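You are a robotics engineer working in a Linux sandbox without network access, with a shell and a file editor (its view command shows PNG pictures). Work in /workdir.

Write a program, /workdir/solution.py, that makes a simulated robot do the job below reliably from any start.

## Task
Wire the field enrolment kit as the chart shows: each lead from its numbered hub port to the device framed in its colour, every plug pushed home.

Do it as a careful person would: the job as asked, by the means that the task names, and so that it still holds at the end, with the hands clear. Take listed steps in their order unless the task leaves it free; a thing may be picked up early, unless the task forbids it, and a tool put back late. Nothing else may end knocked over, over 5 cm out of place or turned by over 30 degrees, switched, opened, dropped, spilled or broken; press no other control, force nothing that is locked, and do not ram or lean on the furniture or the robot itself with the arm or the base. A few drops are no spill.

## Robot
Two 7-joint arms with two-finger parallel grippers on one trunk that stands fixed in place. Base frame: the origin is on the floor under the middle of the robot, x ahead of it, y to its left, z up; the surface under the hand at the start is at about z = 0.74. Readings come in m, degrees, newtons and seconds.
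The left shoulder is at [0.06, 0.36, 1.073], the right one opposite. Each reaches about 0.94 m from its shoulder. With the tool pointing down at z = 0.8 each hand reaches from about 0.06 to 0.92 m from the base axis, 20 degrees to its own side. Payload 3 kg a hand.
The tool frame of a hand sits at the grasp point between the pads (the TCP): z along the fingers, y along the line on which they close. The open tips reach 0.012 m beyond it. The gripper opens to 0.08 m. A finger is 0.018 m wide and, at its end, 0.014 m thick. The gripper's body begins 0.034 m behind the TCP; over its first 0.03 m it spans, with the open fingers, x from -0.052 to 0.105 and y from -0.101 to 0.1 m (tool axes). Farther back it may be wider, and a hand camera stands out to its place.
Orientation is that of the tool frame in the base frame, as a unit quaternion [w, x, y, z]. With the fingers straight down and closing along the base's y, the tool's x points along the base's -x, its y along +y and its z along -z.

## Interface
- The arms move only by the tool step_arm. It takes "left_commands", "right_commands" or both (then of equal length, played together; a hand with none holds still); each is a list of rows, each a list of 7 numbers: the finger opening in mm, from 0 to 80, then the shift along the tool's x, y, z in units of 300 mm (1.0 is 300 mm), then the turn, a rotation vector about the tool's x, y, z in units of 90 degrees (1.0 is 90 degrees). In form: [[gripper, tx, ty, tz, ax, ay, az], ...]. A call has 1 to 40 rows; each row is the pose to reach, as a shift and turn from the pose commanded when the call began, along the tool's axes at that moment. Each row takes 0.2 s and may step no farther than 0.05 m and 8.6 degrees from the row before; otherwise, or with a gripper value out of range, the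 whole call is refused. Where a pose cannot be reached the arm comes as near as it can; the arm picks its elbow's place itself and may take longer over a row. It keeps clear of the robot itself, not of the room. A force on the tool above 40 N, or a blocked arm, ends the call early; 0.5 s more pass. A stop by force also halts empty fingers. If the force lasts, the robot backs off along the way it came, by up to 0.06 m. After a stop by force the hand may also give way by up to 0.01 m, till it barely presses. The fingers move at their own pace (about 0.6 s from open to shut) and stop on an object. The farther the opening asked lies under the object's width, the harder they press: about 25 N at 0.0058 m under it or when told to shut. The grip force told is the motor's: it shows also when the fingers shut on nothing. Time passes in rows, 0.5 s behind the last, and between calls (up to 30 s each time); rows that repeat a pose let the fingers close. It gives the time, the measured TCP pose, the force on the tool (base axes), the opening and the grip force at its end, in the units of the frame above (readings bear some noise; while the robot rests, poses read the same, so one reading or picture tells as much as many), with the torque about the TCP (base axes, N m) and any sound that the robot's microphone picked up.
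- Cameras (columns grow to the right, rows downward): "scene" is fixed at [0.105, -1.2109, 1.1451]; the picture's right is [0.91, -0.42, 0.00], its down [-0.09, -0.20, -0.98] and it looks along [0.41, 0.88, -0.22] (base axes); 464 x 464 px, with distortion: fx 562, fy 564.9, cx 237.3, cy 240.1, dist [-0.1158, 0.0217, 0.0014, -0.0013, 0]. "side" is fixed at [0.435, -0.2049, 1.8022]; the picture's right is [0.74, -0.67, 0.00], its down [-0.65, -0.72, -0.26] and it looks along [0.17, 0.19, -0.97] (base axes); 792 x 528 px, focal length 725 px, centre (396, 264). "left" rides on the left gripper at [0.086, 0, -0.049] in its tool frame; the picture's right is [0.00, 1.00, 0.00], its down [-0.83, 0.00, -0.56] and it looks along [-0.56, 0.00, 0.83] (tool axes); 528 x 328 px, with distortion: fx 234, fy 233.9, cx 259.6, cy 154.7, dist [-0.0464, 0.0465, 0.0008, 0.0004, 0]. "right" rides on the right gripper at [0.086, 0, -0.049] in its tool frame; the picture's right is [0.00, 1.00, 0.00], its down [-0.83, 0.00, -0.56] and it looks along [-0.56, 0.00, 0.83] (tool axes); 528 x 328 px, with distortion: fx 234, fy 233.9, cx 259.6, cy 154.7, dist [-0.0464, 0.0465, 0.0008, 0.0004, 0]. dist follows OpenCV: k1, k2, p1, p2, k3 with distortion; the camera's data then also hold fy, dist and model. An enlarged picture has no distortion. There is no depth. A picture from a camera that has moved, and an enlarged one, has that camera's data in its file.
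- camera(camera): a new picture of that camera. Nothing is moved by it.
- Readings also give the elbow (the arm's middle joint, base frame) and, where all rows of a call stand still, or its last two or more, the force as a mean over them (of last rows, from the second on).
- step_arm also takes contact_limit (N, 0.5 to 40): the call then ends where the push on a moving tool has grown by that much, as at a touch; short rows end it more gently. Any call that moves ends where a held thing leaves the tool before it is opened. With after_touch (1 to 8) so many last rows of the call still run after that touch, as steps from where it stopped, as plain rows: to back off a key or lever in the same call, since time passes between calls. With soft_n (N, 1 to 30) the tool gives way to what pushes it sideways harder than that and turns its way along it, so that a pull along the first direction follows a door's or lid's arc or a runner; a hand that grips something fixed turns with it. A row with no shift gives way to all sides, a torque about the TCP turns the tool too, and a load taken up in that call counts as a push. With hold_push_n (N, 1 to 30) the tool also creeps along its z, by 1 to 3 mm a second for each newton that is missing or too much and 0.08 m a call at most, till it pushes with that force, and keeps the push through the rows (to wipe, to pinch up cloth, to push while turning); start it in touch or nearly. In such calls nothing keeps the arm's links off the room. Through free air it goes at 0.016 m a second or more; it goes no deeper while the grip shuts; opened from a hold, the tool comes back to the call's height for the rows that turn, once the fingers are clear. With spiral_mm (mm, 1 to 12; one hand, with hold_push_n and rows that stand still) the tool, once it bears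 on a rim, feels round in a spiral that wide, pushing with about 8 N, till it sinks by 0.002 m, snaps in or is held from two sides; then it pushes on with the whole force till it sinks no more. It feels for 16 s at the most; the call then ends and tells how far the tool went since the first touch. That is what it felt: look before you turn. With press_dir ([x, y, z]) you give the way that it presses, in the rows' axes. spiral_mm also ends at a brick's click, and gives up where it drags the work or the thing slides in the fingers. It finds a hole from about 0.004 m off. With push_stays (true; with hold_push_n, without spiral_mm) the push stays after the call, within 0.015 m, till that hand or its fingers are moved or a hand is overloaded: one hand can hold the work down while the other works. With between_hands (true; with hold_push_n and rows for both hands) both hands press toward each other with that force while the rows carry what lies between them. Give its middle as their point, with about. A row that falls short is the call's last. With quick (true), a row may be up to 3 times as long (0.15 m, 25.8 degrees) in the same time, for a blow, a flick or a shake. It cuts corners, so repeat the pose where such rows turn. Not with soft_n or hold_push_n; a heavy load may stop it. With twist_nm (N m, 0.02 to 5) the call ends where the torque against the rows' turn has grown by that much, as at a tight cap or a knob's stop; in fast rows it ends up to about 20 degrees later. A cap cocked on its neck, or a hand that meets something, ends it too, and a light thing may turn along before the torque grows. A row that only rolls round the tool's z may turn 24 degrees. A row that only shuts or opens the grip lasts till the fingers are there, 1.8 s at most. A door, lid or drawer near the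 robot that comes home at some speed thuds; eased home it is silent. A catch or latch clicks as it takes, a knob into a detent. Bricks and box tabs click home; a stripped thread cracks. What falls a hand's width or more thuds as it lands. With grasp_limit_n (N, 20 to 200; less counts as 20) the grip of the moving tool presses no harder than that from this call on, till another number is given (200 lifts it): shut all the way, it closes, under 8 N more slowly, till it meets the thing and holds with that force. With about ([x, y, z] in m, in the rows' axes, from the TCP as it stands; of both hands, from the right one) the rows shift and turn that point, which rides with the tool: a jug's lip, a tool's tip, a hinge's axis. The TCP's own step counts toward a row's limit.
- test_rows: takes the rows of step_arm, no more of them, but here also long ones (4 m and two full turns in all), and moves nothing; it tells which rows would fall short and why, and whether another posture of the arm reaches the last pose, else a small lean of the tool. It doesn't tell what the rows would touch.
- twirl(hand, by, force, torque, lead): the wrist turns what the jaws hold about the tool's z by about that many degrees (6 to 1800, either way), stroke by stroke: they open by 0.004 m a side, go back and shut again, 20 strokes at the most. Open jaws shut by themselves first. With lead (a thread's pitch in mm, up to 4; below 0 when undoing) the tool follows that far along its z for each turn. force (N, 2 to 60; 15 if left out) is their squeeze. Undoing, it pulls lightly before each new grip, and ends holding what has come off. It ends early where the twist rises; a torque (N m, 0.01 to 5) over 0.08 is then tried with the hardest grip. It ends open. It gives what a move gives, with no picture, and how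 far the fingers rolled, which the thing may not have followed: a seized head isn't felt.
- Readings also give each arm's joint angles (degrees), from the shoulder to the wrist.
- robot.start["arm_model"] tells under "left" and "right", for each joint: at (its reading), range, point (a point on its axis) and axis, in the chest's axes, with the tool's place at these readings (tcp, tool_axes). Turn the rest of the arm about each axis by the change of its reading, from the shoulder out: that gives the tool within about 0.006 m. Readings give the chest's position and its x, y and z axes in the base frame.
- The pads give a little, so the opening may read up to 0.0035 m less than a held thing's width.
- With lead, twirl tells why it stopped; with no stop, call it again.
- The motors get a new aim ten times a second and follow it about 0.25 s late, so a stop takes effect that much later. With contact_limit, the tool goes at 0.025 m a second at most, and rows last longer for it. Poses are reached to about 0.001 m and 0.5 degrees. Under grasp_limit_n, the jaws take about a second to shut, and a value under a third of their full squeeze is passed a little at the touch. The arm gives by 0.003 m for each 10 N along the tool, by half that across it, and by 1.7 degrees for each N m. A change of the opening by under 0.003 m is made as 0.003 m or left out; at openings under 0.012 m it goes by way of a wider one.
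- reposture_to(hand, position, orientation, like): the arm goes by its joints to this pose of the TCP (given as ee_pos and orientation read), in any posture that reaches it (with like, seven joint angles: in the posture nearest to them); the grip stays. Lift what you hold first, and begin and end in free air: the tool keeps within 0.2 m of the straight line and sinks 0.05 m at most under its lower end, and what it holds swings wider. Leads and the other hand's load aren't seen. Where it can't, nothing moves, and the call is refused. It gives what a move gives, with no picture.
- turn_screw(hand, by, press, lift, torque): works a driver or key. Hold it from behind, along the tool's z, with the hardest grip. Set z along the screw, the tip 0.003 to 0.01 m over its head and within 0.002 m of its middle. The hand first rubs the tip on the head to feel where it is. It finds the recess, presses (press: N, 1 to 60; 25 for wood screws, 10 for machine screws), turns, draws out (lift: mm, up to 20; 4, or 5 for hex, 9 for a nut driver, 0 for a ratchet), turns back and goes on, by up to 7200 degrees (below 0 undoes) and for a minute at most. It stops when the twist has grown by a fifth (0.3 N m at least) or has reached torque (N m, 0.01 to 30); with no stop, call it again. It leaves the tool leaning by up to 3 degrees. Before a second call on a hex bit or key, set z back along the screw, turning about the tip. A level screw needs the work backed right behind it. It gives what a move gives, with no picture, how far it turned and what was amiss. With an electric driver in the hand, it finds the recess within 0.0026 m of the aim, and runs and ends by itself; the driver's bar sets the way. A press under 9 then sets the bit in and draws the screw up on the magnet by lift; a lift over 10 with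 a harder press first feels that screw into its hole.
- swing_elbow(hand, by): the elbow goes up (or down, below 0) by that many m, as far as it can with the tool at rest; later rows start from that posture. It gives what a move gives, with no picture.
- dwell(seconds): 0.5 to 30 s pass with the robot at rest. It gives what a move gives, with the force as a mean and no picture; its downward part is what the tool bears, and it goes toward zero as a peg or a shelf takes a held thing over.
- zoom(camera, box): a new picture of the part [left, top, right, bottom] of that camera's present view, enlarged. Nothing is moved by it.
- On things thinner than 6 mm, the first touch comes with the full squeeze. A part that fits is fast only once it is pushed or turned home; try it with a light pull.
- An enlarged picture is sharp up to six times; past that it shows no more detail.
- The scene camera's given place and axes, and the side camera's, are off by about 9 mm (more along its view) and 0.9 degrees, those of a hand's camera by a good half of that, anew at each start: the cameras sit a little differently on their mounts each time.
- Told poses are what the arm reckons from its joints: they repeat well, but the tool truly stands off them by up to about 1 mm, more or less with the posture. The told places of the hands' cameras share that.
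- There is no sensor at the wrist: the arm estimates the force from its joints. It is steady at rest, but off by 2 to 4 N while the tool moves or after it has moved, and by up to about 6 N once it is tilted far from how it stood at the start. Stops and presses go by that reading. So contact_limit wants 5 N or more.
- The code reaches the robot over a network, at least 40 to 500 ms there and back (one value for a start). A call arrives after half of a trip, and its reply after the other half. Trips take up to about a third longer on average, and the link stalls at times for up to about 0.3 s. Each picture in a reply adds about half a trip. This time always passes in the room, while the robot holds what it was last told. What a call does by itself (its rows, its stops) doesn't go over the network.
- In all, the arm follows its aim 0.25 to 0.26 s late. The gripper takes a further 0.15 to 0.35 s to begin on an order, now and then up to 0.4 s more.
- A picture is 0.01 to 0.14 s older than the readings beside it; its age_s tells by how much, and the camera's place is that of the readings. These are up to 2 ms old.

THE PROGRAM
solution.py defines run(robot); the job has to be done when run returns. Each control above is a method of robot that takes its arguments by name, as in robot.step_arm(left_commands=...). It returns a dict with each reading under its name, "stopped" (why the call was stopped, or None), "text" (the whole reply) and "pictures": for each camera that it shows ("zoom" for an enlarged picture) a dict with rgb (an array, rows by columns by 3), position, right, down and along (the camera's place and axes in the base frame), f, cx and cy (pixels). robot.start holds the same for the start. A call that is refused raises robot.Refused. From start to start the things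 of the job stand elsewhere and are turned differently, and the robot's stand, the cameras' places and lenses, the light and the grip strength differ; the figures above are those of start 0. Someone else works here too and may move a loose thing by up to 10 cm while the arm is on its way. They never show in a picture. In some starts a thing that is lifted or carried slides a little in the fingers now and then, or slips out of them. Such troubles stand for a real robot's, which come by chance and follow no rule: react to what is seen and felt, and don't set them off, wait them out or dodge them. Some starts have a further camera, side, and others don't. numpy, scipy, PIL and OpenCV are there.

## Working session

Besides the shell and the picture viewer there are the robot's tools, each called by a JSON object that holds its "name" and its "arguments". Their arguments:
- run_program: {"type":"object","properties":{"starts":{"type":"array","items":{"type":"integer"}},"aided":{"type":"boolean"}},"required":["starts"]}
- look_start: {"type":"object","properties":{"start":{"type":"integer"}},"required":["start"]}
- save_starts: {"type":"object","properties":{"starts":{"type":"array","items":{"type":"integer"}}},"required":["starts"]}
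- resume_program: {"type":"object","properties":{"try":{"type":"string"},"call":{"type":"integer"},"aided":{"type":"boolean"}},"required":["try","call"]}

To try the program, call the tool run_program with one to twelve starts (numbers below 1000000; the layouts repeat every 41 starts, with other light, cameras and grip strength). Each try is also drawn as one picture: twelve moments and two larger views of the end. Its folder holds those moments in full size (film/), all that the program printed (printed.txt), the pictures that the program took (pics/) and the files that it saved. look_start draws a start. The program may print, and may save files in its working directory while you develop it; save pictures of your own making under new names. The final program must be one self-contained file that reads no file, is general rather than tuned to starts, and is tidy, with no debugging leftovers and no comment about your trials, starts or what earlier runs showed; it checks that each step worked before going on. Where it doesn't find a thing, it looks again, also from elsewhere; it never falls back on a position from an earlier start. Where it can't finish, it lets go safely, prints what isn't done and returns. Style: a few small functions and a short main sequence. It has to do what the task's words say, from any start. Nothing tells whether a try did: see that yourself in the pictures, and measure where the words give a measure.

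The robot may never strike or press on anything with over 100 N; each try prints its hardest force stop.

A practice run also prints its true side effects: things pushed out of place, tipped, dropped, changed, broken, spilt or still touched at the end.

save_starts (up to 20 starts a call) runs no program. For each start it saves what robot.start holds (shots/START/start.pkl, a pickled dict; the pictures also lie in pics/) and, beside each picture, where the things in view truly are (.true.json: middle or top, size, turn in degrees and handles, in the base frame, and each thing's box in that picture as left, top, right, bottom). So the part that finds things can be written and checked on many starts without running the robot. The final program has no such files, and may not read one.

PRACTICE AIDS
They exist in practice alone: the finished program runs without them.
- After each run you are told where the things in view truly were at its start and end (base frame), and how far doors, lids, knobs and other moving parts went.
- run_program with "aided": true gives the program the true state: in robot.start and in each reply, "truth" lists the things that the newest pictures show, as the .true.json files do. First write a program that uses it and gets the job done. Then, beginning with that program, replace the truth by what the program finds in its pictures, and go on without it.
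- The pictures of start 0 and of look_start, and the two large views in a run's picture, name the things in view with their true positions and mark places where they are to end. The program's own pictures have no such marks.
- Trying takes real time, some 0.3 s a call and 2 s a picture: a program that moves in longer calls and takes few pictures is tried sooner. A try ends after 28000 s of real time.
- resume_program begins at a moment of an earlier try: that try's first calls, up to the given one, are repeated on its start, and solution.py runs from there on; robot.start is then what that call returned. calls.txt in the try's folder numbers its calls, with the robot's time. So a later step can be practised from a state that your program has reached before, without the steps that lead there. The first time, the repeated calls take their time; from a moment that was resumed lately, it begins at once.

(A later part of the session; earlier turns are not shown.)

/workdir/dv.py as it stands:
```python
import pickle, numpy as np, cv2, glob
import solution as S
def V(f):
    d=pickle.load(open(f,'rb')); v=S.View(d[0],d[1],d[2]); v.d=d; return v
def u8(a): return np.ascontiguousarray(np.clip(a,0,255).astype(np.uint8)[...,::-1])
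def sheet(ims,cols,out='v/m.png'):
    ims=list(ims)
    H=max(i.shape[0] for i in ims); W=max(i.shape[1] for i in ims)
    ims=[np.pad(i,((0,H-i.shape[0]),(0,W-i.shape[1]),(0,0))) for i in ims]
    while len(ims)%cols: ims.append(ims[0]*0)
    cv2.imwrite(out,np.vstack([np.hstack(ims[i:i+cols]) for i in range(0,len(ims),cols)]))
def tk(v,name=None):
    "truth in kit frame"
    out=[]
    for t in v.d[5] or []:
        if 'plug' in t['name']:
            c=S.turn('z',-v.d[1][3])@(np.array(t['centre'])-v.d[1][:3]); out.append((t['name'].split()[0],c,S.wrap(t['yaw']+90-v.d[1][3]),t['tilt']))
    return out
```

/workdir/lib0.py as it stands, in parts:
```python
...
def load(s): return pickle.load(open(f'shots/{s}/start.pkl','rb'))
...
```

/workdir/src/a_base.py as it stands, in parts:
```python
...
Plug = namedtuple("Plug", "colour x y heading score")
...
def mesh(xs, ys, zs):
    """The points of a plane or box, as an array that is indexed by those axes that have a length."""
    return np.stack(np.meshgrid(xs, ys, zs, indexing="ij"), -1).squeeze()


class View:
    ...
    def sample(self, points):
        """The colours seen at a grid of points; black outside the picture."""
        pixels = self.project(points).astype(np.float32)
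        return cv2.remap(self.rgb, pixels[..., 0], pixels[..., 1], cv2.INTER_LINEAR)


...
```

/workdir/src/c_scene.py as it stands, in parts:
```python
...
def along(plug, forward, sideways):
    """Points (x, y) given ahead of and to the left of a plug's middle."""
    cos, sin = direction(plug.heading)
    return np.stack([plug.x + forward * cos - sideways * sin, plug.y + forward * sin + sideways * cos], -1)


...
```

```bash
cd /workdir; grep -v "stops so far" runs/012_start0/printed.txt | cut -c1-260 | head -150
```

```text
[11 t=15 r=15] calibrate -> ('left', True, array([ 0.7842, -0.1003,  0.7396,  0.0096]), array([ 0.0003,  0.0029,  0.0049, -0.1058, -0.476 ,  0.3941]))
[22 t=32 r=32] calibrate -> ('right', True, array([ 0.7845, -0.1   ,  0.7393,  0.0016]), array([-0.0064, -0.0001, -0.0036,  0.4288, -0.2997, -0.5534]))
[24 t=34 r=35] read_chart -> ['red', 'orange', 'white', 'green', 'yellow', 'purple', 'blue']
[30 t=51 r=50] find_devices -> {'orange': 197.4, 'green': 278.1, 'red': 359.7, 'yellow': -197.6, 'white': -277.5, 'blue': -357.3, 'purple': -437.3}
[34 t=59 r=58] survey -> ora(-25 354 86 0.96) whi(-46 283 85 0.77) blu(-88 273 88 0.91) whi(-91 639 -164 0.64) yel(-143 156 98 0.98) gre(-171 340 83 0.95) red(-212 190 107 0.97) pur(-222 263 89 1.00) whi(-32 -263 -90 0.82) ora(-41 -186 -93 0.73) yel(-45 -371 -
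[34 t=59 r=58] hub_order -> ('white', 'orange', 'blue', 'yellow', 'red', 'purple', 'green')
[34 t=59 r=59] hook (-80.8 240.7 -156.0)
[36 t=65 r=64]      l to (-77.8 240.7 14.7 0.0 25.0 0.0) at (-77.7 240.8 15.1 0.1 25.1 0.1) F [0. 2. 1.] op 0.0 
[37 t=67 r=72] hook (-81.9 -241.4 -156.0)
[39 t=74 r=78]      r to (-78.8 -241.4 14.7 0.0 25.0 0.0) at (-78.3 -241.1 21.7 -0.1 25.4 -0.2) F [-1.  3. -1.] op 0.0 STOP
[40 t=76 r=83]      r to (-96.3 -241.1 20.7) at (-96.6 -242.0 21.4 -0.1 25.0 0.1) F [ 1.  1. -2.] op 0.0 
[45 t=82 r=90] survey -> ora(-26 354 86 0.97) whi(-46 282 83 0.79) yel(-149 156 103 0.99) blu(-165 271 101 0.96) gre(-172 340 82 0.97) red(-212 191 105 0.95) pur(-222 263 88 1.00) whi(-28 -262 -79 0.84) ora(-42 -187 -93 0.72) yel(-45 -371 -92 0.95) blu(-112 -2
[45 t=82 r=91] hook (-42.0 250.4 -120.0)
[47 t=88 r=96]      l to (-38.9 250.4 14.7 0.0 25.0 0.0) at (-39.3 250.6 15.2 -0.1 25.0 0.1) F [1. 1. 0.] op 0.0 
[48 t=91 r=108] hook (-96.8 -234.0 -156.0)
[50 t=97 r=114]      r to (-93.7 -234.0 14.7 0.0 25.0 0.0) at (-94.1 -234.2 15.5 0.2 25.0 -0.2) F [-1. -0.  3.] op 0.0 
[55 t=104 r=127] survey -> whi(-20 639 6 0.70) ora(-24 355 84 0.97) whi(-73 641 160 0.60) whi(-123 279 93 0.82) yel(-149 156 102 0.98) blu(-165 271 101 0.96) gre(-172 340 82 0.94) red(-212 191 105 0.94) pur(-222 263 88 1.00) whi(-28 -258 -81 0.84) ora(-44 -187
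[55 t=104 r=127] hook (-17.8 354.7 -120.0)
[57 t=110 r=134]      l to (-14.7 354.7 14.7 0.0 25.0 0.0) at (-13.9 354.7 26.3 -0.0 25.1 -0.1) F [-2.  2. -1.] op 0.0 STOP
[58 t=111 r=140]      l to (-31.9 354.7 25.3) at (-32.3 354.3 26.9 -0.0 25.2 -0.1) F [-1.  2.  2.] op 0.0 
[59 t=112 r=143] hook (-36.6 -338.7 -120.0)
[61 t=118 r=149]      r to (-33.5 -338.7 14.7 0.0 25.0 0.0) at (-34.1 -338.0 15.3 -0.0 25.0 0.0) F [-1.  1.  1.] op 0.0 
[66 t=126 r=163] survey -> ora(-32 355 91 0.98) whi(-57 641 161 0.60) whi(-123 279 94 0.81) yel(-149 156 103 1.00) blu(-165 271 101 0.96) gre(-172 340 82 0.96) red(-212 191 105 0.95) pur(-222 263 88 1.00) whi(-29 -258 -88 0.88) ora(-43 -187 -93 0.71) yel(-127 
[66 t=126 r=163] hook (-31.9 291.0 -120.0)
[68 t=132 r=170]      l to (-28.8 291.0 14.7 0.0 25.0 0.0) at (-29.0 290.3 19.2 -0.1 24.8 0.1) F [0. 1. 0.] op 0.0 STOP
[69 t=134 r=180] hook (-31.9 -147.0 -120.0)
[71 t=140 r=188]       > stopped in row 5 (right hand): the force on the tool passed its limit at 40 N (the readings are from after the stop); the commanded pose is now the me
[71 t=140 r=188]      r to (-28.8 -147.0 14.7 0.0 25.0 0.0) at (-29.0 -147.2 15.5 0.2 24.6 -0.2) F [ 1. -0.  1.] op 0.0 STOP
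[76 t=148 r=210] survey -> whi(-27 638 13 0.66) whi(-86 638 -165 0.62) ora(-112 356 87 0.94) whi(-129 281 102 0.84) yel(-149 156 103 1.00) blu(-165 271 101 0.96) gre(-172 340 82 0.97) red(-213 191 106 0.95) pur(-222 263 87 1.00) whi(-62 -239 -47 1.00) ora(-126
[76 t=148 r=210] hook (-107.1 324.4 -120.0)
[78 t=154 r=217]      l to (-104.0 324.4 14.7 0.0 25.0 0.0) at (-103.9 324.1 15.5 0.1 25.0 -0.1) F [-1. -1.  3.] op 0.0 
[79 t=156 r=222] hook (-75.8 -204.6 -120.0)
[81 t=161 r=228]      r to (-72.7 -204.6 14.7 0.0 25.0 0.0) at (-72.4 -204.3 15.6 -0.1 25.0 -0.1) F [0. 0. 2.] op 0.0 
[86 t=168 r=244] survey -> whi(-16 638 7 0.67) whi(-58 640 20 0.61) whi(-88 639 -164 0.67) ora(-128 357 96 0.88) whi(-129 284 99 0.75) yel(-149 156 102 0.98) blu(-165 271 101 0.96) gre(-172 340 81 0.96) red(-212 191 105 0.96) pur(-222 263 88 1.00) whi(-123 -25
[86 t=168 r=244] pick whi(-129 284 99 0.75) ('white', 'hub') right (-128.1 278.1 14.8 99.0 14.0 -0.0) back 6 cost 0.00
[91 t=180 r=255]      r to (-129.8 279.9 14.8 105.0 14.0 -0.0) at (-129.0 280.6 18.0 105.1 14.1 -0.1) F [-1.  1.  4.] op 21.8 
[92 t=182 r=262]      r to (-129.5 280.1 16.1) at (-128.6 280.6 18.0 105.1 14.2 -0.4) F [-0.  1.  4.] op 16.3 
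[92 t=182 r=262] pick -> right (-128.6 280.6 18.0 105.1 14.2 -0.4) back 6 cost 0.15
[92 t=182 r=262] plug_in ('white', 'hub')
[96 t=190 r=305]      r to (-21.0 38.0 52.5 0.0 14.2 0.0) at (-24.3 38.0 52.1 -0.2 14.4 -0.1) F [-2. -1. -0.] op 16.2 STOP
[97 t=191 r=308]      r to (-17.0) at (-20.4 38.1 52.3 -0.1 14.1 -0.2) F [-11.  -1.   2.] op 16.2 
[98 t=192 r=310]       > heard: snap
[98 t=192 r=310]      r to (-15.3) at (-18.9 38.1 52.3 -0.2 14.1 -0.3) F [-12.   0.   1.] op 16.2 
[99 t=193 r=311]      r to (-18.9) at (-18.9 38.0 52.2 -0.2 14.4 -0.1) F [-2.  2. -2.] op 16.2 
[101 t=195 r=313] plug_in -> True
[106 t=208 r=327] survey -> whi(-16 639 8 0.66) ora(-127 349 101 0.89) yel(-149 157 101 0.97) blu(-165 271 101 0.93) gre(-172 340 81 0.98) red(-212 190 107 0.96) pur(-222 263 88 1.00) whi(-115 -268 -95 0.68) ora(-127 -180 -104 0.86) yel(-129 -382 -84 0.98) blu
[106 t=208 r=327] pick blu(-165 271 101 0.93) ('blue', 'hub') right (-163.5 265.1 14.8 101.0 14.0 -0.0) back 6 cost 0.19
[111 t=220 r=338]      r to (-165.0 267.5 14.8 103.0 14.0 -0.0) at (-165.2 267.5 17.4 103.1 14.3 0.1) F [-1.  0.  5.] op 20.5 
[112 t=221 r=345]      r to (-165.1 267.5 15.9) at (-165.2 267.7 17.5 103.2 14.0 -0.1) F [-2.  0.  5.] op 14.2 
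[112 t=221 r=345] pick -> right (-165.2 267.7 17.5 103.2 14.0 -0.1) back 6 cost 0.17
[112 t=221 r=345] plug_in ('blue', 'hub')
[116 t=230 r=396]      r to (-21.0 -114.0 51.0 0.0 14.0 0.0) at (-26.0 -113.9 50.8 -0.2 14.0 -0.1) F [ 1.  2. -2.] op 14.2 STOP
[117 t=231 r=398]      r to (-17.0) at (-21.4 -113.8 51.1 -0.2 13.7 -0.1) F [-12.   0.   1.] op 14.2 
[118 t=232 r=401]       > heard: snap
[118 t=232 r=401]      r to (-15.3) at (-19.4 -113.9 50.7 -0.3 13.7 -0.2) F [-11.  -0.   2.] op 14.2 
[119 t=233 r=403]      r to (-19.4) at (-19.4 -113.9 50.6 -0.2 14.1 -0.1) F [ 2.  1. -1.] op 14.2 
[121 t=235 r=405] plug_in -> True
[125 t=242 r=412] survey -> whi(-21 638 13 0.78) whi(-94 639 -180 0.67) ora(-128 349 101 0.90) yel(-149 157 101 0.97) gre(-174 341 82 0.95) red(-212 191 105 0.96) pur(-222 263 87 1.00) whi(-114 -269 -89 0.71) ora(-128 -179 -112 0.85) yel(-129 -382 -84 0.97) bl
[125 t=242 r=412] pick yel(-149 157 101 0.97) ('yellow', 'hub') right (-147.9 151.4 14.8 101.0 14.0 -0.0) back 6 cost -0.03
[130 t=254 r=421]      r to (-149.3 153.8 14.8 100.0 14.0 -0.0) at (-150.0 153.4 14.8 100.3 13.9 0.2) F [-3. -1. -1.] op 21.9 
[131 t=255 r=423]      r to (-149.6 153.6 14.8) at (-150.0 153.4 14.8 99.7 14.0 0.2) F [-3. -1. -1.] op 16.3 
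[131 t=255 r=423] pick -> right (-150.0 153.4 14.8 99.7 14.0 0.2) back 6 cost -0.03
[131 t=255 r=423] plug_in ('yellow', 'hub')
[135 t=263 r=450]      r to (-21.0 -38.0 49.3 0.0 14.0 0.0) at (-27.1 -38.0 49.1 -0.3 13.9 0.2) F [-2.  1. -0.] op 16.3 STOP
[136 t=280 r=488]       > the right tool went since the first touch: [0.0026, -0.0002, 0.0009]
[136 t=280 r=488]      r to (-27.1 -38.0 49.1) at (-24.2 -38.5 50.0 -0.1 13.6 0.2) F [-11.  -1.  -1.] op 16.3 
[137 t=281 r=492]       > heard: snap
[137 t=281 r=492]      r to (-17.0) at (-20.2 -38.1 49.8 -0.1 13.3 0.2) F [-24.  -3.   0.] op 16.3 
[138 t=282 r=493]      r to (-20.2) at (-20.2 -38.1 49.7 -0.1 13.4 0.2) F [-11.  -1.  -2.] op 16.3 
[140 t=285 r=496] plug_in -> True
[144 t=292 r=503] survey -> whi(-22 637 11 0.78) whi(-59 640 160 0.61) ora(-127 349 101 0.88) gre(-173 341 81 0.95) red(-212 191 105 0.94) pur(-222 263 89 1.00) whi(-116 -268 -96 0.70) ora(-127 -179 -112 0.86) yel(-128 -401 -76 0.97) blu(-167 -309 -86 0.91) re
[144 t=292 r=503] pick red(-177 -351 -86 0.98) ('red', 'hub') right (-177.4 -345.3 14.8 -86.0 14.0 0.0) back 6 cost -0.01
[148 t=299 r=510]      r to (-177.3 -345.7 14.8 -87.0 14.0 0.0) at (-176.1 -345.2 14.9 -86.9 13.8 0.1) F [-1. -0.  1.] op 17.0 
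[149 t=300 r=513]      r to (-176.8 -345.5 14.9) at (-176.1 -345.2 15.0 -86.9 13.8 0.1) F [-1. -0.  1.] op 11.4 
[149 t=300 r=513] pick -> right (-176.1 -345.2 15.0 -86.9 13.8 0.1) back 6 cost 0.05
[149 t=300 r=513] plug_in ('red', 'hub')
[154 t=313 r=565]      r to (-21.0 114.0 49.0 0.0 13.8 0.0) at (-25.5 114.1 48.7 -0.1 14.1 0.0) F [ 2.  1. -0.] op 11.4 STOP
[155 t=314 r=567]      r to (-17.0) at (-22.1 114.1 49.1 -0.1 13.7 -0.1) F [-14.  -2.   2.] op 11.4 
[156 t=315 r=569]       > heard: snap
[156 t=315 r=569]      r to (-15.3) at (-20.2 113.9 49.0 -0.1 13.7 -0.1) F [-13.  -2.   1.] op 11.4 
[157 t=316 r=570]      r to (-20.2) at (-20.3 113.8 48.8 0.0 14.1 0.1) F [ 4.  3. -2.] op 11.4 
[159 t=319 r=573] plug_in -> True
[164 t=334 r=583] survey -> whi(-22 639 9 0.76) ora(-127 350 102 0.90) gre(-173 342 82 0.96) red(-200 230 150 0.99) pur(-224 264 87 1.00) whi(-115 -269 -90 0.69) ora(-126 -178 -113 0.86) yel(-128 -401 -75 0.97) blu(-167 -309 -89 0.98) pur(-230 -281 -98 1.00) g
[164 t=334 r=583] pick pur(-224 264 87 1.00) ('purple', 'hub') right (-224.6 258.3 14.8 87.0 14.0 -0.0) back 6 cost -0.03
[166 t=342 r=588]       > right hand out of reach, approached as far as the arm can: row 13 (row 13: joint 1 at its end (1 is at the shoulder); short by 0.042 m and 7.0 degrees
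[168 t=343 r=590]       > right hand out of reach, approached as far as the arm can: row 1 (row 1: joint 1 at its end (1 is at the shoulder); short by 0.036 m and 2.0 degrees)
[169 t=344 r=590]       > right hand out of reach, approached as far as the arm can: row 3 (row 3: joint 1, 2 at its end (1 is at the shoulder); short by 0.005 m and 0.0 degree
[169 t=344 r=590]      r to (-224.8 260.3 14.8 86.0 14.0 -0.0) at (-221.0 218.6 127.4 80.6 12.1 0.1) F [-1. -0. -0.] op 26.4 
[170 t=345 r=591] pick -> None
[175 t=360 r=603] survey -> whi(-21 638 8 0.73) ora(-128 349 101 0.92) gre(-173 342 82 0.95) red(-200 230 150 0.98) pur(-224 263 87 1.00) whi(-110 -270 -83 0.68) ora(-127 -178 -113 0.85) yel(-128 -400 -76 0.98) blu(-167 -309 -89 0.98) pur(-231 -280 -99 1.00) g
[175 t=360 r=603] hook (-107.3 -237.8 -120.0)
[177 t=365 r=608]      r to (-104.2 -237.8 14.7 0.0 25.0 0.0) at (-104.0 -238.2 16.1 0.1 25.0 -0.1) F [0. 2. 1.] op 0.0 
[182 t=372 r=625] survey -> whi(-22 638 9 0.73) ora(-128 349 102 0.88) gre(-173 342 82 0.94) red(-200 230 150 0.99) pur(-224 264 88 1.00) ora(-126 -179 -112 0.91) whi(-126 -268 -96 0.69) yel(-128 -402 -76 0.97) blu(-168 -311 -94 0.98) pur(-231 -280 -99 1.00) g
[182 t=372 r=625] pick pur(-224 264 88 1.00) ('purple', 'hub') right (-224.2 258.0 14.8 88.0 14.0 -0.0) back 6 cost -0.02
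[184 t=380 r=631]       > right hand out of reach, approached as far as the arm can: row 13 (row 13: joint 1 at its end (1 is at the shoulder); short by 0.042 m and 7.0 degrees
[186 t=381 r=632]       > right hand out of reach, approached as far as the arm can: row 1 (row 1: joint 1 at its end (1 is at the shoulder); short by 0.036 m and 2.0 degrees)
[187 t=383 r=633]       > right hand out of reach, approached as far as the arm can: row 3 (row 3: joint 1, 2 at its end (1 is at the shoulder); short by 0.005 m and 0.0 degree
[187 t=383 r=633]      r to (-224.6 260.0 14.8 87.0 14.0 -0.0) at (-220.5 218.3 127.6 81.3 12.3 -0.1) F [ 0. -2. -1.] op 26.4 
[188 t=384 r=634] pick -> None
[193 t=399 r=647] survey -> whi(-20 637 3 0.72) whi(-72 637 -173 0.67) ora(-127 349 101 0.94) gre(-173 341 82 0.96) red(-200 230 150 0.99) pur(-224 264 85 1.00) whi(-124 -269 -91 0.68) ora(-127 -179 -113 0.91) yel(-128 -402 -76 0.97) blu(-168 -311 -94 0.98) pu
[193 t=399 r=647] pick pur(-224 264 85 1.00) ('purple', 'hub') right (-224.5 257.7 14.8 85.0 14.0 -0.0) back 6 cost -0.03
[195 t=407 r=652]       > right hand out of reach, approached as far as the arm can: row 13 (row 13: joint 1 at its end (1 is at the shoulder); short by 0.042 m and 7.0 degrees
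[197 t=408 r=653]       > right hand out of reach, approached as far as the arm can: row 1 (row 1: joint 1, 2 at its end (1 is at the shoulder); short by 0.029 m and 2.0 degree
[198 t=410 r=655]       > right hand out of reach, approached as far as the arm can: row 4 (row 4: joint 1, 2 at its end (1 is at the shoulder); short by 0.005 m and 0.0 degree
[198 t=410 r=655]      r to (-224.2 260.0 14.8 85.0 14.0 -0.0) at (-221.8 221.4 117.1 79.4 12.7 -0.2) F [-2.  1.  0.] op 26.4 
[199 t=411 r=655] pick -> None
[204 t=424 r=666] survey -> whi(-63 639 161 0.61) ora(-127 349 102 0.91) gre(-173 341 82 0.96) red(-201 230 150 0.98) pur(-224 264 86 1.00) ora(-127 -179 -114 0.92) yel(-128 -401 -74 0.96) whi(-128 -268 -101 0.72) blu(-168 -311 -94 0.98) pur(-230 -280 -99 1.00
[204 t=424 r=666] pick gre(-254 -198 -95 0.98) ('green', 'hub') right (-253.1 -192.4 14.8 -95.0 14.0 0.0) back 6 cost -0.00
[205 t=429 r=669]       > right hand out of reach, approached as far as the arm can: row 14 (row 14: joint 1, 7 at its end (1 is at the shoulder); short by 0.016 m and 8.0 degr
[207 t=430 r=670]       > right hand out of reach, approached as far as the arm can: row 1 (row 1: joint 1, 7 at its end (1 is at the shoulder); short by 0.032 m and 2.0 degree
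[208 t=431 r=671]       > right hand out of reach, approached as far as the arm can: row 3 (row 3: joint 1, 7 at its end (1 is at the shoulder); short by 0.006 m and 1.0 degree
[208 t=431 r=671]      r to (-253.6 -193.7 14.8 -94.0 14.0 0.0) at (-247.4 -199.5 128.2 -87.5 10.7 -0.6) F [-2. -2. -1.] op 22.4 
[209 t=432 r=672] pick -> None
[213 t=438 r=678] survey -> whi(-20 639 5 0.71) ora(-127 349 101 0.90) gre(-173 341 82 0.95) red(-199 230 149 0.99) pur(-224 264 88 1.00) ora(-126 -179 -112 0.91) whi(-128 -268 -100 0.71) yel(-129 -402 -76 0.97) blu(-168 -311 -94 0.98) pur(-231 -281 -98 1.00) 
[213 t=438 r=678] pick gre(-254 -199 -95 0.97) ('green', 'hub') right (-253.1 -192.7 14.8 -95.0 14.0 0.0) back 6 cost -0.00
[214 t=442 r=681]       > right hand out of reach, approached as far as the arm can: row 14 (row 14: joint 1, 7 at its end (1 is at the shoulder); short by 0.015 m and 8.0 degr
[216 t=443 r=682]       > right hand out of reach, approached as far as the arm can: row 1 (row 1: joint 1, 7 at its end (1 is at the shoulder); short by 0.032 m and 2.0 degree
[217 t=444 r=683]       > right hand out of reach, approached as far as the arm can: row 3 (row 3: joint 1, 7 at its end (1 is at the shoulder); short by 0.006 m and 1.0 degree
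[217 t=444 r=683]      r to (-253.4 -193.7 14.8 -93.0 14.0 0.0) at (-247.2 -200.0 128.5 -87.5 11.0 -0.7) F [-1.  0.  1.] op 21.6 
[218 t=445 r=684] pick -> None
[222 t=452 r=690] survey -> whi(-22 638 8 0.72) whi(-57 639 159 0.61) ora(-128 349 101 0.90) gre(-173 341 82 0.94) red(-200 230 150 0.99) pur(-224 263 87 1.00) whi(-126 -268 -96 0.71) ora(-126 -179 -113 0.90) yel(-128 -401 -74 0.97) blu(-168 -311 -94 0.97) pur
[222 t=452 r=690] pick gre(-254 -198 -95 0.98) ('green', 'hub') right (-253.1 -192.4 14.8 -95.0 14.0 0.0) back 6 cost -0.00
[223 t=456 r=693]       > right hand out of reach, approached as far as the arm can: row 14 (row 14: joint 1, 7 at its end (1 is at the shoulder); short by 0.015 m and 8.0 degr
[225 t=457 r=694]       > right hand out of reach, approached as far as the arm can: row 1 (row 1: joint 1, 7 at its end (1 is at the shoulder); short by 0.032 m and 2.0 degree
[226 t=458 r=695]       > right hand out of reach, approached as far as the arm can: row 3 (row 3: joint 1, 7 at its end (1 is at the shoulder); short by 0.006 m and 1.0 degree
[226 t=458 r=695]      r to (-253.4 -194.0 14.8 -93.0 14.0 0.0) at (-247.0 -199.4 127.4 -87.7 10.9 -0.8) F [-1.  1. -0.] op 21.6 
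[227 t=460 r=696] pick -> None
[231 t=465 r=702] survey -> whi(-21 639 8 0.67) whi(-82 638 -170 0.62) ora(-127 349 101 0.90) gre(-173 341 82 0.95) red(-200 230 150 0.99) pur(-224 264 88 1.00) ora(-126 -179 -113 0.89) whi(-128 -268 -101 0.71) yel(-129 -401 -74 0.98) blu(-168 -311 -94 0.98) p
[231 t=465 r=702] pick yel(-129 -401 -74 0.98) ('yellow', 'device') right (-130.3 -395.6 14.8 -74.0 14.0 0.0) back 6 cost -0.03
[235 t=472 r=707]      r to (-129.7 -397.2 14.8 -74.0 14.0 0.0) at (-129.2 -396.7 15.5 -74.2 14.0 0.2) F [1. 0. 0.] op 22.4 
[236 t=474 r=709]      r to (-129.5 -397.0 15.1) at (-129.1 -396.7 15.4 -74.2 14.0 0.2) F [ 1. -0.  0.] op 16.3 
[236 t=474 r=709] pick -> right (-129.1 -396.7 15.4 -74.2 14.0 0.2) back 6 cost -0.03
[236 t=474 r=709] plug_in ('yellow', 'device')
[240 t=481 r=737]      r to (-21.0 -197.6 49.9 0.0 14.0 0.0) at (-25.7 -197.0 50.3 -0.0 14.0 -0.1) F [ 1. -1. -1.] op 16.3 STOP
[241 t=482 r=739]       > heard: snap
[241 t=482 r=739]      r to (-17.0) at (-20.6 -196.9 50.2 -0.1 13.8 -0.1) F [-9.  1.  5.] op 16.3 
[242 t=483 r=740]      r to (-20.6) at (-20.6 -196.9 50.2 -0.0 14.0 0.0) F [2. 2. 1.] op 16.3 
[244 t=486 r=742] plug_in -> True
[248 t=490 r=746] survey -> whi(-22 638 0 0.71) ora(-127 349 101 0.90) gre(-173 341 82 0.94) red(-200 230 150 0.98) pur(-224 264 88 1.00) whi(-125 -269 -92 0.63) ora(-125 -179 -112 0.87) blu(-183 -305 -93 0.86) pur(-231 -280 -99 1.00) gre(-254 -199 -94 0.97)
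[248 t=490 r=746] pick whi(-22 638 0 0.71) ('white', 'device') left (-28.0 637.7 14.8 0.0 14.0 -0.0) back 6 cost 1.06
[252 t=497 r=752]      l to (-26.7 643.6 14.8 -3.0 14.0 0.0) at (-26.3 643.5 14.8 -2.8 13.8 -0.1) F [0. 2. 0.] op 22.1 
[253 t=498 r=753]      l to (-26.5 643.6 14.8) at (-26.3 643.4 14.8 -2.9 14.0 0.2) F [-1.  2. -1.] op 0.0 
[255 t=500 r=755] pick -> None
[259 t=505 r=761] survey -> whi(-23 640 10 0.65) whi(-74 638 -172 0.61) ora(-127 349 101 0.86) gre(-173 341 83 0.95) red(-199 230 150 0.98) pur(-224 264 88 1.00) ora(-125 -178 -112 0.88) whi(-128 -268 -100 0.62) blu(-183 -304 -94 0.88) pur(-231 -280 -99 1.00) 
[259 t=505 r=761] pick whi(-23 640 10 0.65) ('white', 'device') left (-29.2 639.0 14.8 10.0 14.0 -0.0) back 6 cost 1.06
[263 t=513 r=766]      l to (-25.7 628.6 14.8 1.0 14.0 -0.0) at (-25.3 629.0 15.4 1.1 13.9 -0.0) F [1. 2. 0.] op 22.2 
[264 t=514 r=767]      l to (-25.5 628.7 15.1) at (-26.0 628.7 14.8 1.1 14.2 -0.1) F [1. 2. 1.] op 0.0 
[266 t=516 r=769] pick -> None
[270 t=522 r=774] survey -> whi(-16 638 7 0.62) ora(-128 349 101 0.93) gre(-173 341 82 0.95) red(-200 230 150 0.99) pur(-224 263 87 1.00) ora(-125 -178 -112 0.87) whi(-128 -266 -100 0.63) blu(-182 -304 -93 0.88) pur(-231 -280 -99 1.00) gre(-254 -198 -95 0.97)
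[270 t=522 r=774] pick whi(-128 -266 -100 0.63) ('white', 'device') right (-127.3 -259.8 14.8 -100.0 14.0 0.0) back 6 cost -0.01
```

View /workdir/runs/012_start0/film.png

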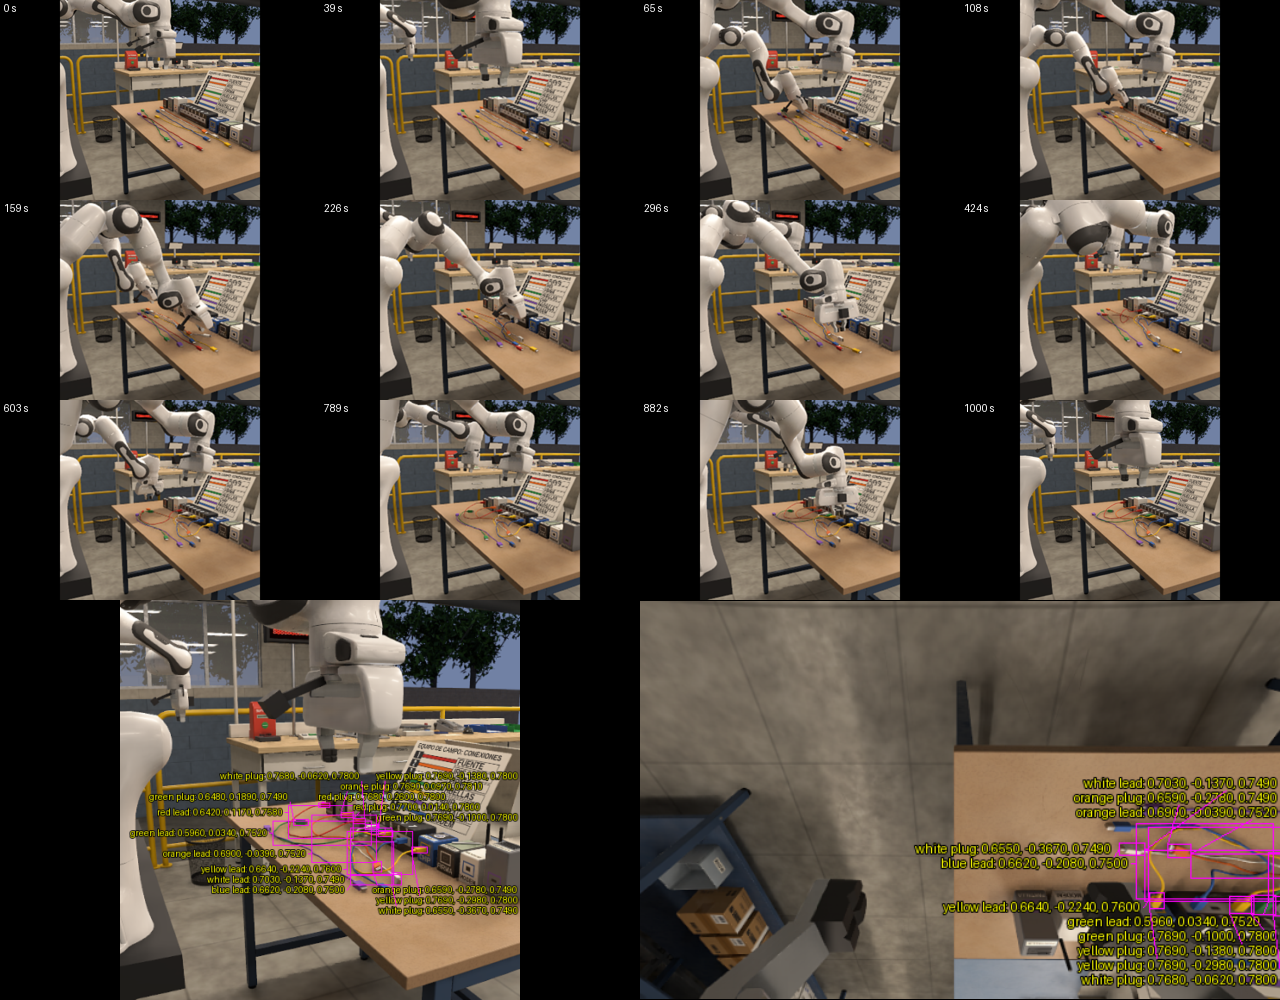

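```bash
cd /workdir; cat > sv.py <<'E'
#!/usr/bin/env python3
"""sv.py run cols scale [numbers...] : rectified surveys with detections"""
import sys
from dv import *
run=glob.glob('runs/%s*'%sys.argv[1])[0]; cols=int(sys.argv[2]); sc=float(sys.argv[3])
ss=sorted(glob.glob(run+'/s[0-9]*.pkl'),key=lambda f:int(f.split('/s')[-1][:-4])); ps=sorted(glob.glob(run+'/p*_survey.pkl'))
num=lambda f:int(f.split('/')[-1][1:].split('_')[0].split('.')[0])
want=[int(a) for a in sys.argv[4:]]
ims=[]; prev=-1
r=.001/sc; xs=np.arange(.05,-.35,-r); ys=np.arange(.56,-.56,-r); P=S.mesh(xs,ys,.0055)
for f in ss:
    n=num(f); mine=[p for p in ps if prev<num(p)<=n][:2]; prev=n
    if want and n not in want: continue
    im=np.zeros(P.shape,np.float32); best=np.full(P.shape[:2],9.)
    for p in mine:
        v=V(p); t=v.sample(P); d=np.where(t.sum(2)>0,np.linalg.norm(P-v.origin,axis=-1),9); m=d<best; im[m]=t[m]; best=np.minimum(best,d)
    im=u8(im*min(1.6,150/np.median(im[...,1]))); st=pickle.load(open(f,'rb'))
    for p in st['plugs']:
        p=S.Plug(*p); a,b=S.along(p,0,0),S.along(p,.03,0)
        q=lambda a:(int((.56-a[1])/r),int((.05-a[0])/r))
        cv2.line(im,q(a),q(b),(0,0,0),1); cv2.circle(im,q(a),2,(0,0,0),-1)
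    cv2.putText(im,str(n),(3,14),0,.5,(0,255,255),1); ims.append(im)
sheet(ims,cols)
E
ls runs/012_start0/s*.pkl | xargs -n1 basename | tr '\n' ' '; python sv.py 012 2 .75 34 66 86 106 125 144 164 248 533
```

```text
s034.pkl s045.pkl s055.pkl s066.pkl s076.pkl s086.pkl s106.pkl s125.pkl s144.pkl s164.pkl s175.pkl s182.pkl s193.pkl s204.pkl s213.pkl s222.pkl s231.pkl s248.pkl s259.pkl s270.pkl s279.pkl s302.pkl s308.pkl s325.pkl s336.pkl s347.pkl s356.pkl s365.pkl s374.pkl s391.pkl s400.pkl s412.pkl s424.pkl s434.pkl s445.pkl s464.pkl s473.pkl s484.pkl s495.pkl s506.pkl s515.pkl s524.pkl s533.pkl s542.pkl 
```

View /workdir/v/m.png

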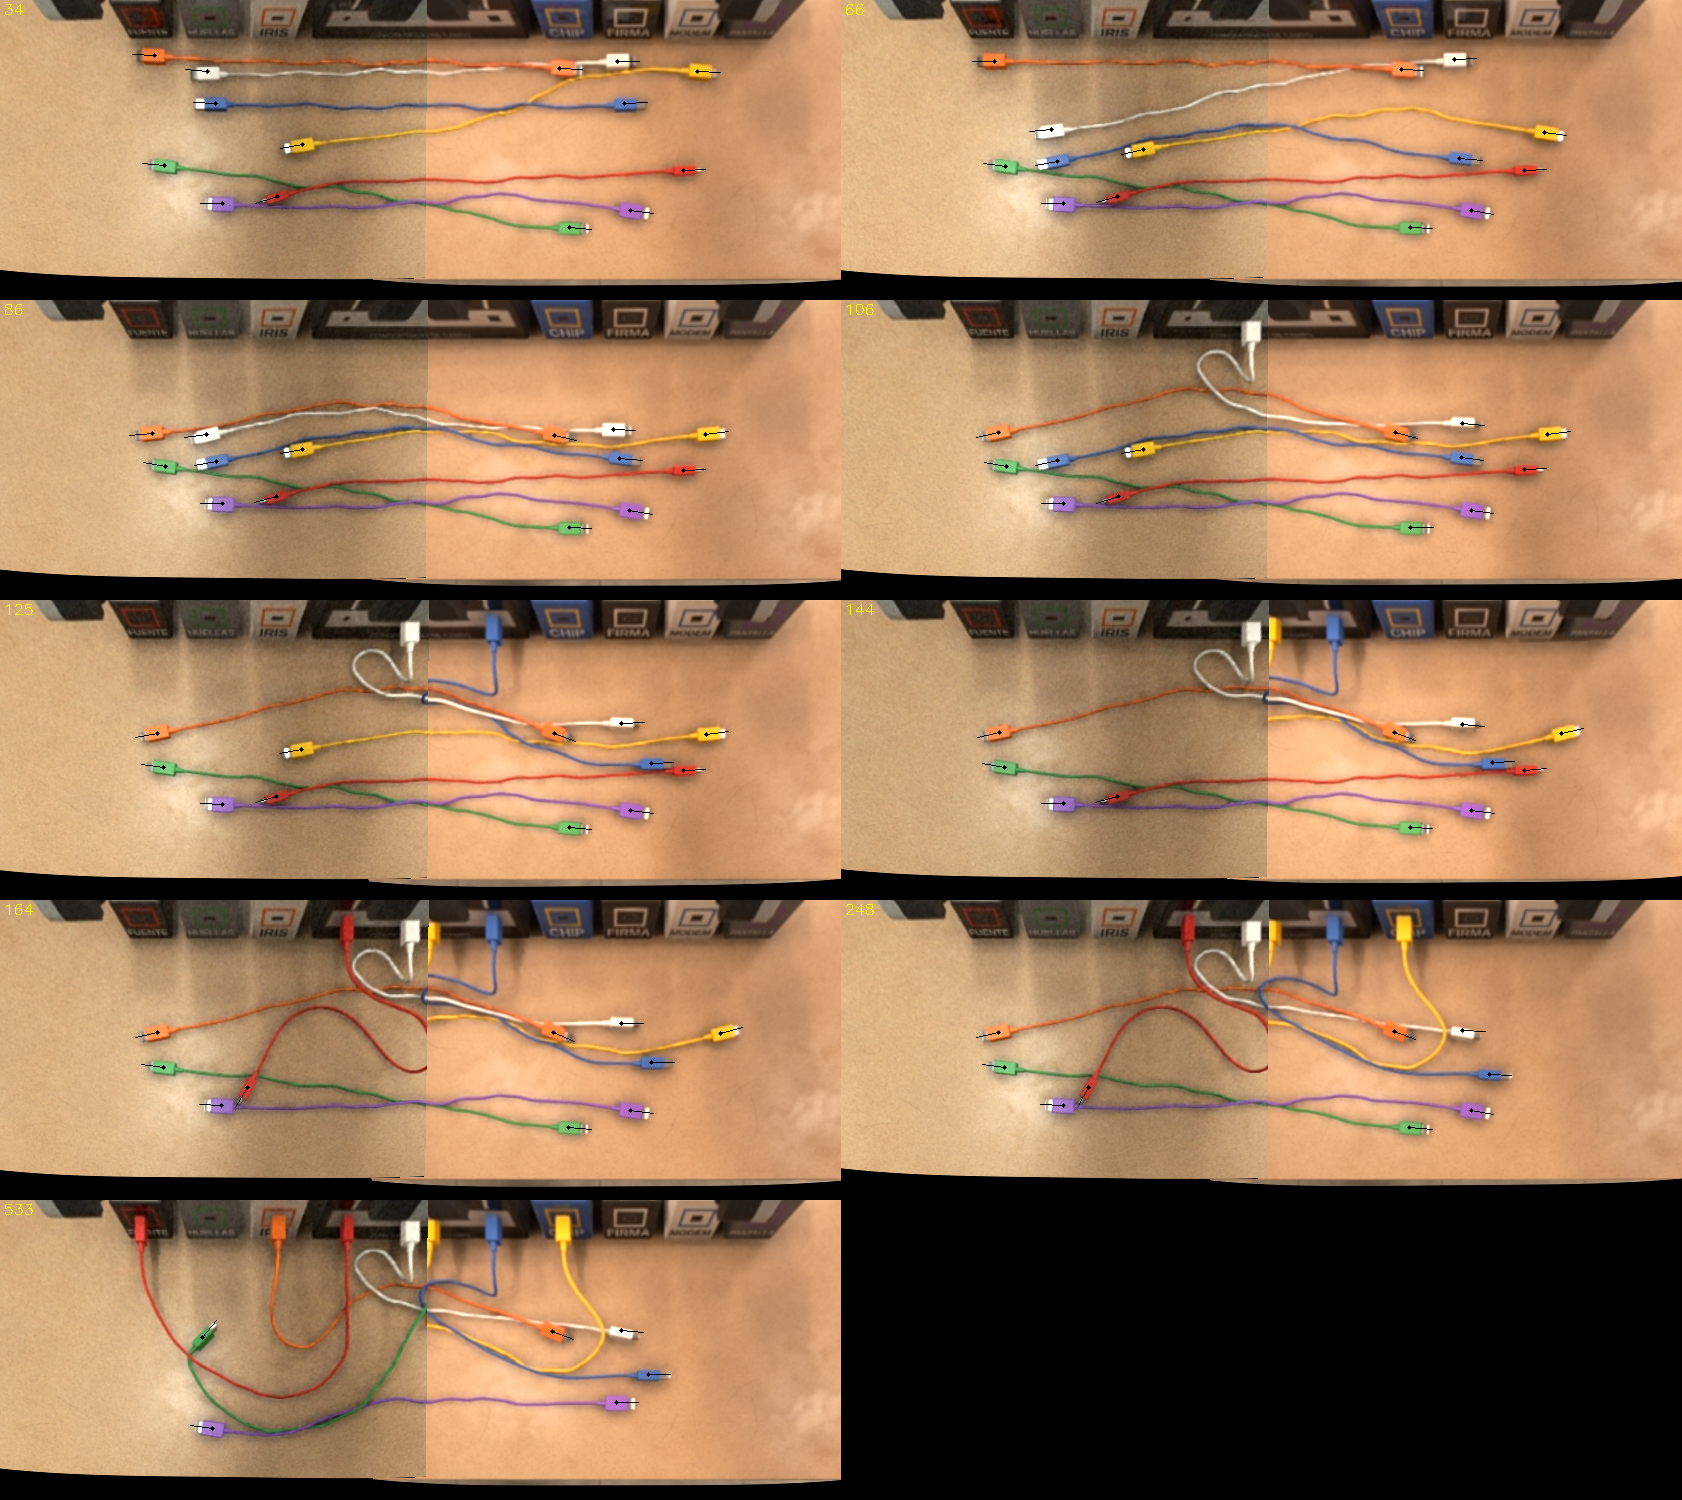

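```bash
cd /workdir; grep -v "stops so far\|out of reach\|survey" runs/012_start0/printed.txt | cut -c1-170 | awk -F'[][ ]' '$2>268' | grep -v "F \[.*op 2[0-9]" | head -90
```

```text
[270 t=522 r=774] pick whi(-128 -266 -100 0.63) ('white', 'device') right (-127.3 -259.8 14.8 -100.0 14.0 0.0) back 6 cost -0.01
[275 t=530 r=781] pick -> None
[279 t=536 r=788] pick gre(-173 342 82 0.95) ('green', 'device') left (-173.8 335.7 14.8 82.0 14.0 -0.0) back 6 cost -0.01
[284 t=545 r=797]      l to (-173.0 335.7 14.7) at (-173.0 335.6 14.6 83.2 13.9 0.1) F [1. 0. 1.] op 16.3 
[284 t=545 r=797] pick -> left (-173.0 335.6 14.6 83.2 13.9 0.1) back 6 cost -0.01
[284 t=545 r=797] plug_in ('green', 'device')
[288 t=552 r=834]      l to (-21.0 278.1 49.1 0.0 13.9 0.0) at (-28.1 278.5 48.7 0.2 13.9 -0.0) F [-3. -0. -1.] op 16.2 STOP
[289 t=570 r=884]       > the left tool went since the first touch: [0.001, -0.0017, 0.0006]
[289 t=570 r=884]      l to (-28.1 278.5 48.7) at (-26.9 276.4 49.2 -0.0 14.0 -0.1) F [-10.   4.   1.] op 16.2 
[290 t=571 r=889]      l to (-17.0) at (-21.1 276.4 43.9 -0.0 13.3 0.0) F [-18.   2.  -4.] op 16.2 
[291 t=572 r=891]      l to (-15.3) at (-20.0 276.1 44.7 -0.0 13.2 0.0) F [-23.   2.  -2.] op 16.2 
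[292 t=573 r=892]      l to (-13.6) at (-19.9 276.1 44.6 -0.0 13.1 0.0) F [-26.   3.  -2.] op 16.2 
[293 t=574 r=894]      l to (-11.9) at (-19.5 276.1 44.2 0.0 13.0 0.2) F [-32.   4.  -1.] op 16.3 
[294 t=575 r=899] plug_in -> False
[294 t=575 r=899] set_down gre(-173 342 82 0.95)
[296 t=579 r=917]      l to (-174.2 295.8 14.6 45.0 13.9 0.0) at (-171.6 297.3 37.1 45.1 14.1 -0.1) F [1. 3. 5.] op 16.3 STOP
[302 t=587 r=929] pick ora(-125 349 100 0.93) ('orange', 'device') left (-124.3 343.4 14.8 100.0 14.0 -0.0) back 6 cost -0.00
[304 t=592 r=933] pick -> None
[308 t=598 r=939] pick ora(-126 349 100 0.91) ('orange', 'device') left (-124.6 343.4 14.8 100.0 14.0 -0.0) back 6 cost -0.00
[313 t=607 r=948]      l to (-123.3 343.8 14.7) at (-123.3 343.8 14.5 99.1 14.2 0.0) F [-0.  1.  0.] op 16.3 
[313 t=607 r=948] pick -> left (-123.3 343.8 14.5 99.1 14.2 0.0) back 6 cost -0.00
[313 t=607 r=948] plug_in ('orange', 'device')
[317 t=615 r=969]      l to (-21.0 197.4 49.0 0.0 14.2 0.0) at (-27.9 197.3 48.7 0.1 14.4 -0.0) F [-2.  1. -1.] op 16.3 STOP
[318 t=632 r=1012]       > the left tool went since the first touch: [0.006, 0.0, 0.0021]
[318 t=632 r=1012]       > heard: snap
[318 t=632 r=1012]       > stopped in row 10 (left hand): it sank and bears again, or is held from two sides; the commanded pose is now the measured one
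[318 t=632 r=1012]      l to (-27.9 197.3 48.7) at (-21.0 197.1 51.0 0.0 13.1 0.3) F [-3.  3.  1.] op 16.3 STOP
[319 t=633 r=1013]      l to (-21.0) at (-21.0 197.1 51.0 0.0 13.1 0.3) F [-3.  3.  1.] op 16.3 
[321 t=635 r=1015] plug_in -> True
[325 t=639 r=1020] pick gre(-138 276 -30 0.65) ('green', 'device') left (-143.2 278.7 14.8 -30.0 14.0 0.0) back 6 cost -0.03
[330 t=647 r=1028]      l to (-136.9 274.8 15.0) at (-137.1 274.9 15.1 -31.9 14.1 -0.3) F [-2.  0. -1.] op 10.6 
[332 t=649 r=1030] pick -> None
[336 t=653 r=1035] pick gre(-137 279 -22 0.63) ('green', 'device') left (-142.6 281.6 14.8 -22.0 14.0 0.0) back 6 cost -0.03
[341 t=661 r=1043]      l to (-137.7 274.4 15.0) at (-137.2 274.5 15.3 -32.8 14.3 0.0) F [-2.  1. -1.] op 10.6 
[343 t=663 r=1046] pick -> None
[347 t=668 r=1051] pick blu(-183 -305 -92 0.87) ('blue', 'device') right (-182.8 -298.7 14.8 -92.0 14.0 0.0) back 6 cost 0.04
[351 t=676 r=1058]      r to (-182.8 -301.7 14.8 -92.0 14.0 0.0) at (-181.6 -301.2 67.4 -91.1 12.9 -0.8) F [-2. -2.  0.] op 19.8 
[352 t=678 r=1059] pick -> None
[356 t=683 r=1064] pick blu(-183 -304 -92 0.90) ('blue', 'device') right (-182.8 -298.3 14.8 -92.0 14.0 0.0) back 6 cost 0.04
[360 t=690 r=1069]      r to (-183.1 -301.3 14.8 -92.0 14.0 0.0) at (-181.7 -300.3 67.5 -91.4 12.8 -0.8) F [-1. -0. -1.] op 19.8 
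[361 t=692 r=1070] pick -> None
[365 t=698 r=1076] pick blu(-183 -304 -92 0.88) ('blue', 'device') right (-182.5 -298.0 14.8 -92.0 14.0 0.0) back 6 cost 0.04
[370 t=708 r=1083] pick -> None
[374 t=714 r=1089] pick red(-182 306 56 0.89) ('red', 'device') left (-185.4 301.4 14.8 56.0 14.0 -0.0) back 6 cost 0.09
[378 t=721 r=1098]      l to (-184.3 302.3 14.8 57.0 14.0 -0.0) at (-183.5 302.1 18.2 57.2 14.1 -0.1) F [-0.  2.  3.] op 16.5 STOP
[379 t=722 r=1102]      l to (-183.5 302.1 18.2) at (-184.2 302.0 17.8 57.2 14.0 -0.2) F [1. 1. 4.] op 11.2 
[379 t=722 r=1102] pick -> left (-184.2 302.0 17.8 57.2 14.0 -0.2) back 6 cost 0.11
[379 t=722 r=1102] plug_in ('red', 'device')
[383 t=729 r=1122]      l to (-21.0 359.7 51.8 0.0 14.0 0.0) at (-25.1 360.1 51.8 0.0 14.3 0.1) F [-1.  1. -3.] op 11.2 STOP
[384 t=730 r=1126]       > heard: snap
[384 t=730 r=1126]      l to (-17.0) at (-20.7 360.0 52.1 0.1 14.0 0.2) F [-14.   3.   2.] op 11.2 
[385 t=731 r=1128]      l to (-20.7) at (-20.8 360.1 51.9 0.1 14.3 0.1) F [-1.  2. -1.] op 11.2 
[387 t=733 r=1130] plug_in -> True
[391 t=738 r=1134] pick pur(-231 -280 -99 1.00) ('purple', 'device') right (-228.9 -269.1 15.6 -99.0 24.0 0.0) back 11 cost 0.00
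[396 t=745 r=1140] pick -> None
[400 t=751 r=1147] pick pur(-230 -280 -100 1.00) ('purple', 'device') right (-228.1 -269.5 15.6 -100.0 24.0 0.0) back 11 cost 0.01
[405 t=759 r=1153] pick -> None
[412 t=772 r=1167] pick pur(-231 -280 -99 1.00) ('purple', 'device') right (-228.9 -269.1 15.6 -99.0 24.0 0.0) back 11 cost 0.00
[417 t=780 r=1174] pick -> None
[424 t=795 r=1189] pick pur(-239 252 67 1.00) ('purple', 'hub') right (-241.3 246.1 14.8 67.0 14.0 -0.0) back 6 cost 0.08
[429 t=803 r=1196] pick -> None
[434 t=818 r=1208] pick pur(-239 251 68 1.00) ('purple', 'hub') right (-241.6 245.8 14.8 68.0 14.0 -0.0) back 6 cost 0.10
[440 t=830 r=1218] pick -> None
[445 t=845 r=1231] pick gre(-249 -181 -106 0.93) ('green', 'hub') left (-247.1 -174.6 15.5 -106.0 22.0 0.0) back 7 cost 0.17
[451 t=857 r=1244]      l to (-247.8 -175.8 15.5) at (-247.7 -175.6 15.6 -107.0 22.0 -0.1) F [-3.  3. -1.] op 16.2 
[451 t=857 r=1244] pick -> left (-247.7 -175.6 15.6 -107.0 22.0 -0.1) back 7 cost 0.15
[451 t=857 r=1244] plug_in ('green', 'hub')
[455 t=865 r=1290]      l to (-22.0 0.0 50.1 0.0 22.0 0.0) at (-26.7 0.4 49.7 0.1 21.8 -0.1) F [-2. -0. -2.] op 16.2 STOP
[456 t=866 r=1295]      l to (-18.0) at (-22.6 -0.0 49.7 0.4 21.7 0.2) F [-17.   7.   2.] op 16.2 
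[457 t=867 r=1299]       > heard: snap
[457 t=867 r=1299]      l to (-16.3) at (-20.2 0.1 49.4 0.2 21.7 0.1) F [-13.   4.   0.] op 16.2 
[458 t=868 r=1301]      l to (-20.2) at (-20.3 0.2 49.3 0.1 22.0 -0.1) F [ 1. -2. -4.] op 16.2 
[460 t=871 r=1305] plug_in -> True
[464 t=877 r=1311] pick whi(-128 -268 -101 0.64) ('white', 'device') right (-127.2 -261.8 14.8 -101.0 14.0 0.0) back 6 cost -0.01
[469 t=885 r=1318] pick -> None
[473 t=892 r=1324] pick whi(-21 638 9 0.76) ('white', 'device') left (-26.6 637.4 14.8 9.0 14.0 -0.0) back 6 cost 1.06
[478 t=900 r=1331]      l to (-29.2 627.4 15.0) at (-29.3 627.3 15.3 2.0 13.7 0.1) F [-1.  1. -1.] op 0.0 
[480 t=902 r=1333] pick -> None
[484 t=908 r=1339] pick gre(-132 291 -39 0.68) ('green', 'device') left (-136.7 294.4 14.8 -39.0 14.0 0.0) back 6 cost -0.02
[489 t=915 r=1347]      l to (-134.3 288.5 14.8) at (-134.4 288.6 14.7 -40.1 13.9 -0.2) F [ 2.  2. -2.] op 10.6 
[491 t=918 r=1351] pick -> None
[495 t=922 r=1357] pick gre(-134 288 -45 0.64) ('green', 'device') left (-138.6 292.6 14.8 -45.0 14.0 0.0) back 6 cost -0.02
[500 t=930 r=1365]      l to (-134.8 286.8 14.8) at (-134.9 287.1 14.6 -42.9 14.0 -0.2) F [ 1.  1. -1.] op 10.6 
[502 t=932 r=1368] pick -> None
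[506 t=937 r=1374] pick blu(-183 -305 -90 0.87) ('blue', 'device') right (-183.3 -298.7 14.8 -90.0 14.0 0.0) back 6 cost 0.04
[510 t=944 r=1380]      r to (-183.7 -301.7 14.8 -90.0 14.0 0.0) at (-181.8 -302.0 58.0 -89.5 12.9 -0.9) F [-0.  0. -0.] op 19.8 
[511 t=946 r=1381] pick -> None
[515 t=952 r=1387] pick blu(-183 -305 -90 0.87) ('blue', 'device') right (-183.0 -298.7 14.8 -90.0 14.0 0.0) back 6 cost 0.04
[519 t=960 r=1393]      r to (-183.9 -302.0 14.8 -88.0 14.0 0.0) at (-182.3 -302.8 48.4 -88.1 13.1 -1.0) F [-2. -1. -0.] op 19.8 
[520 t=960 r=1394] pick -> None
```

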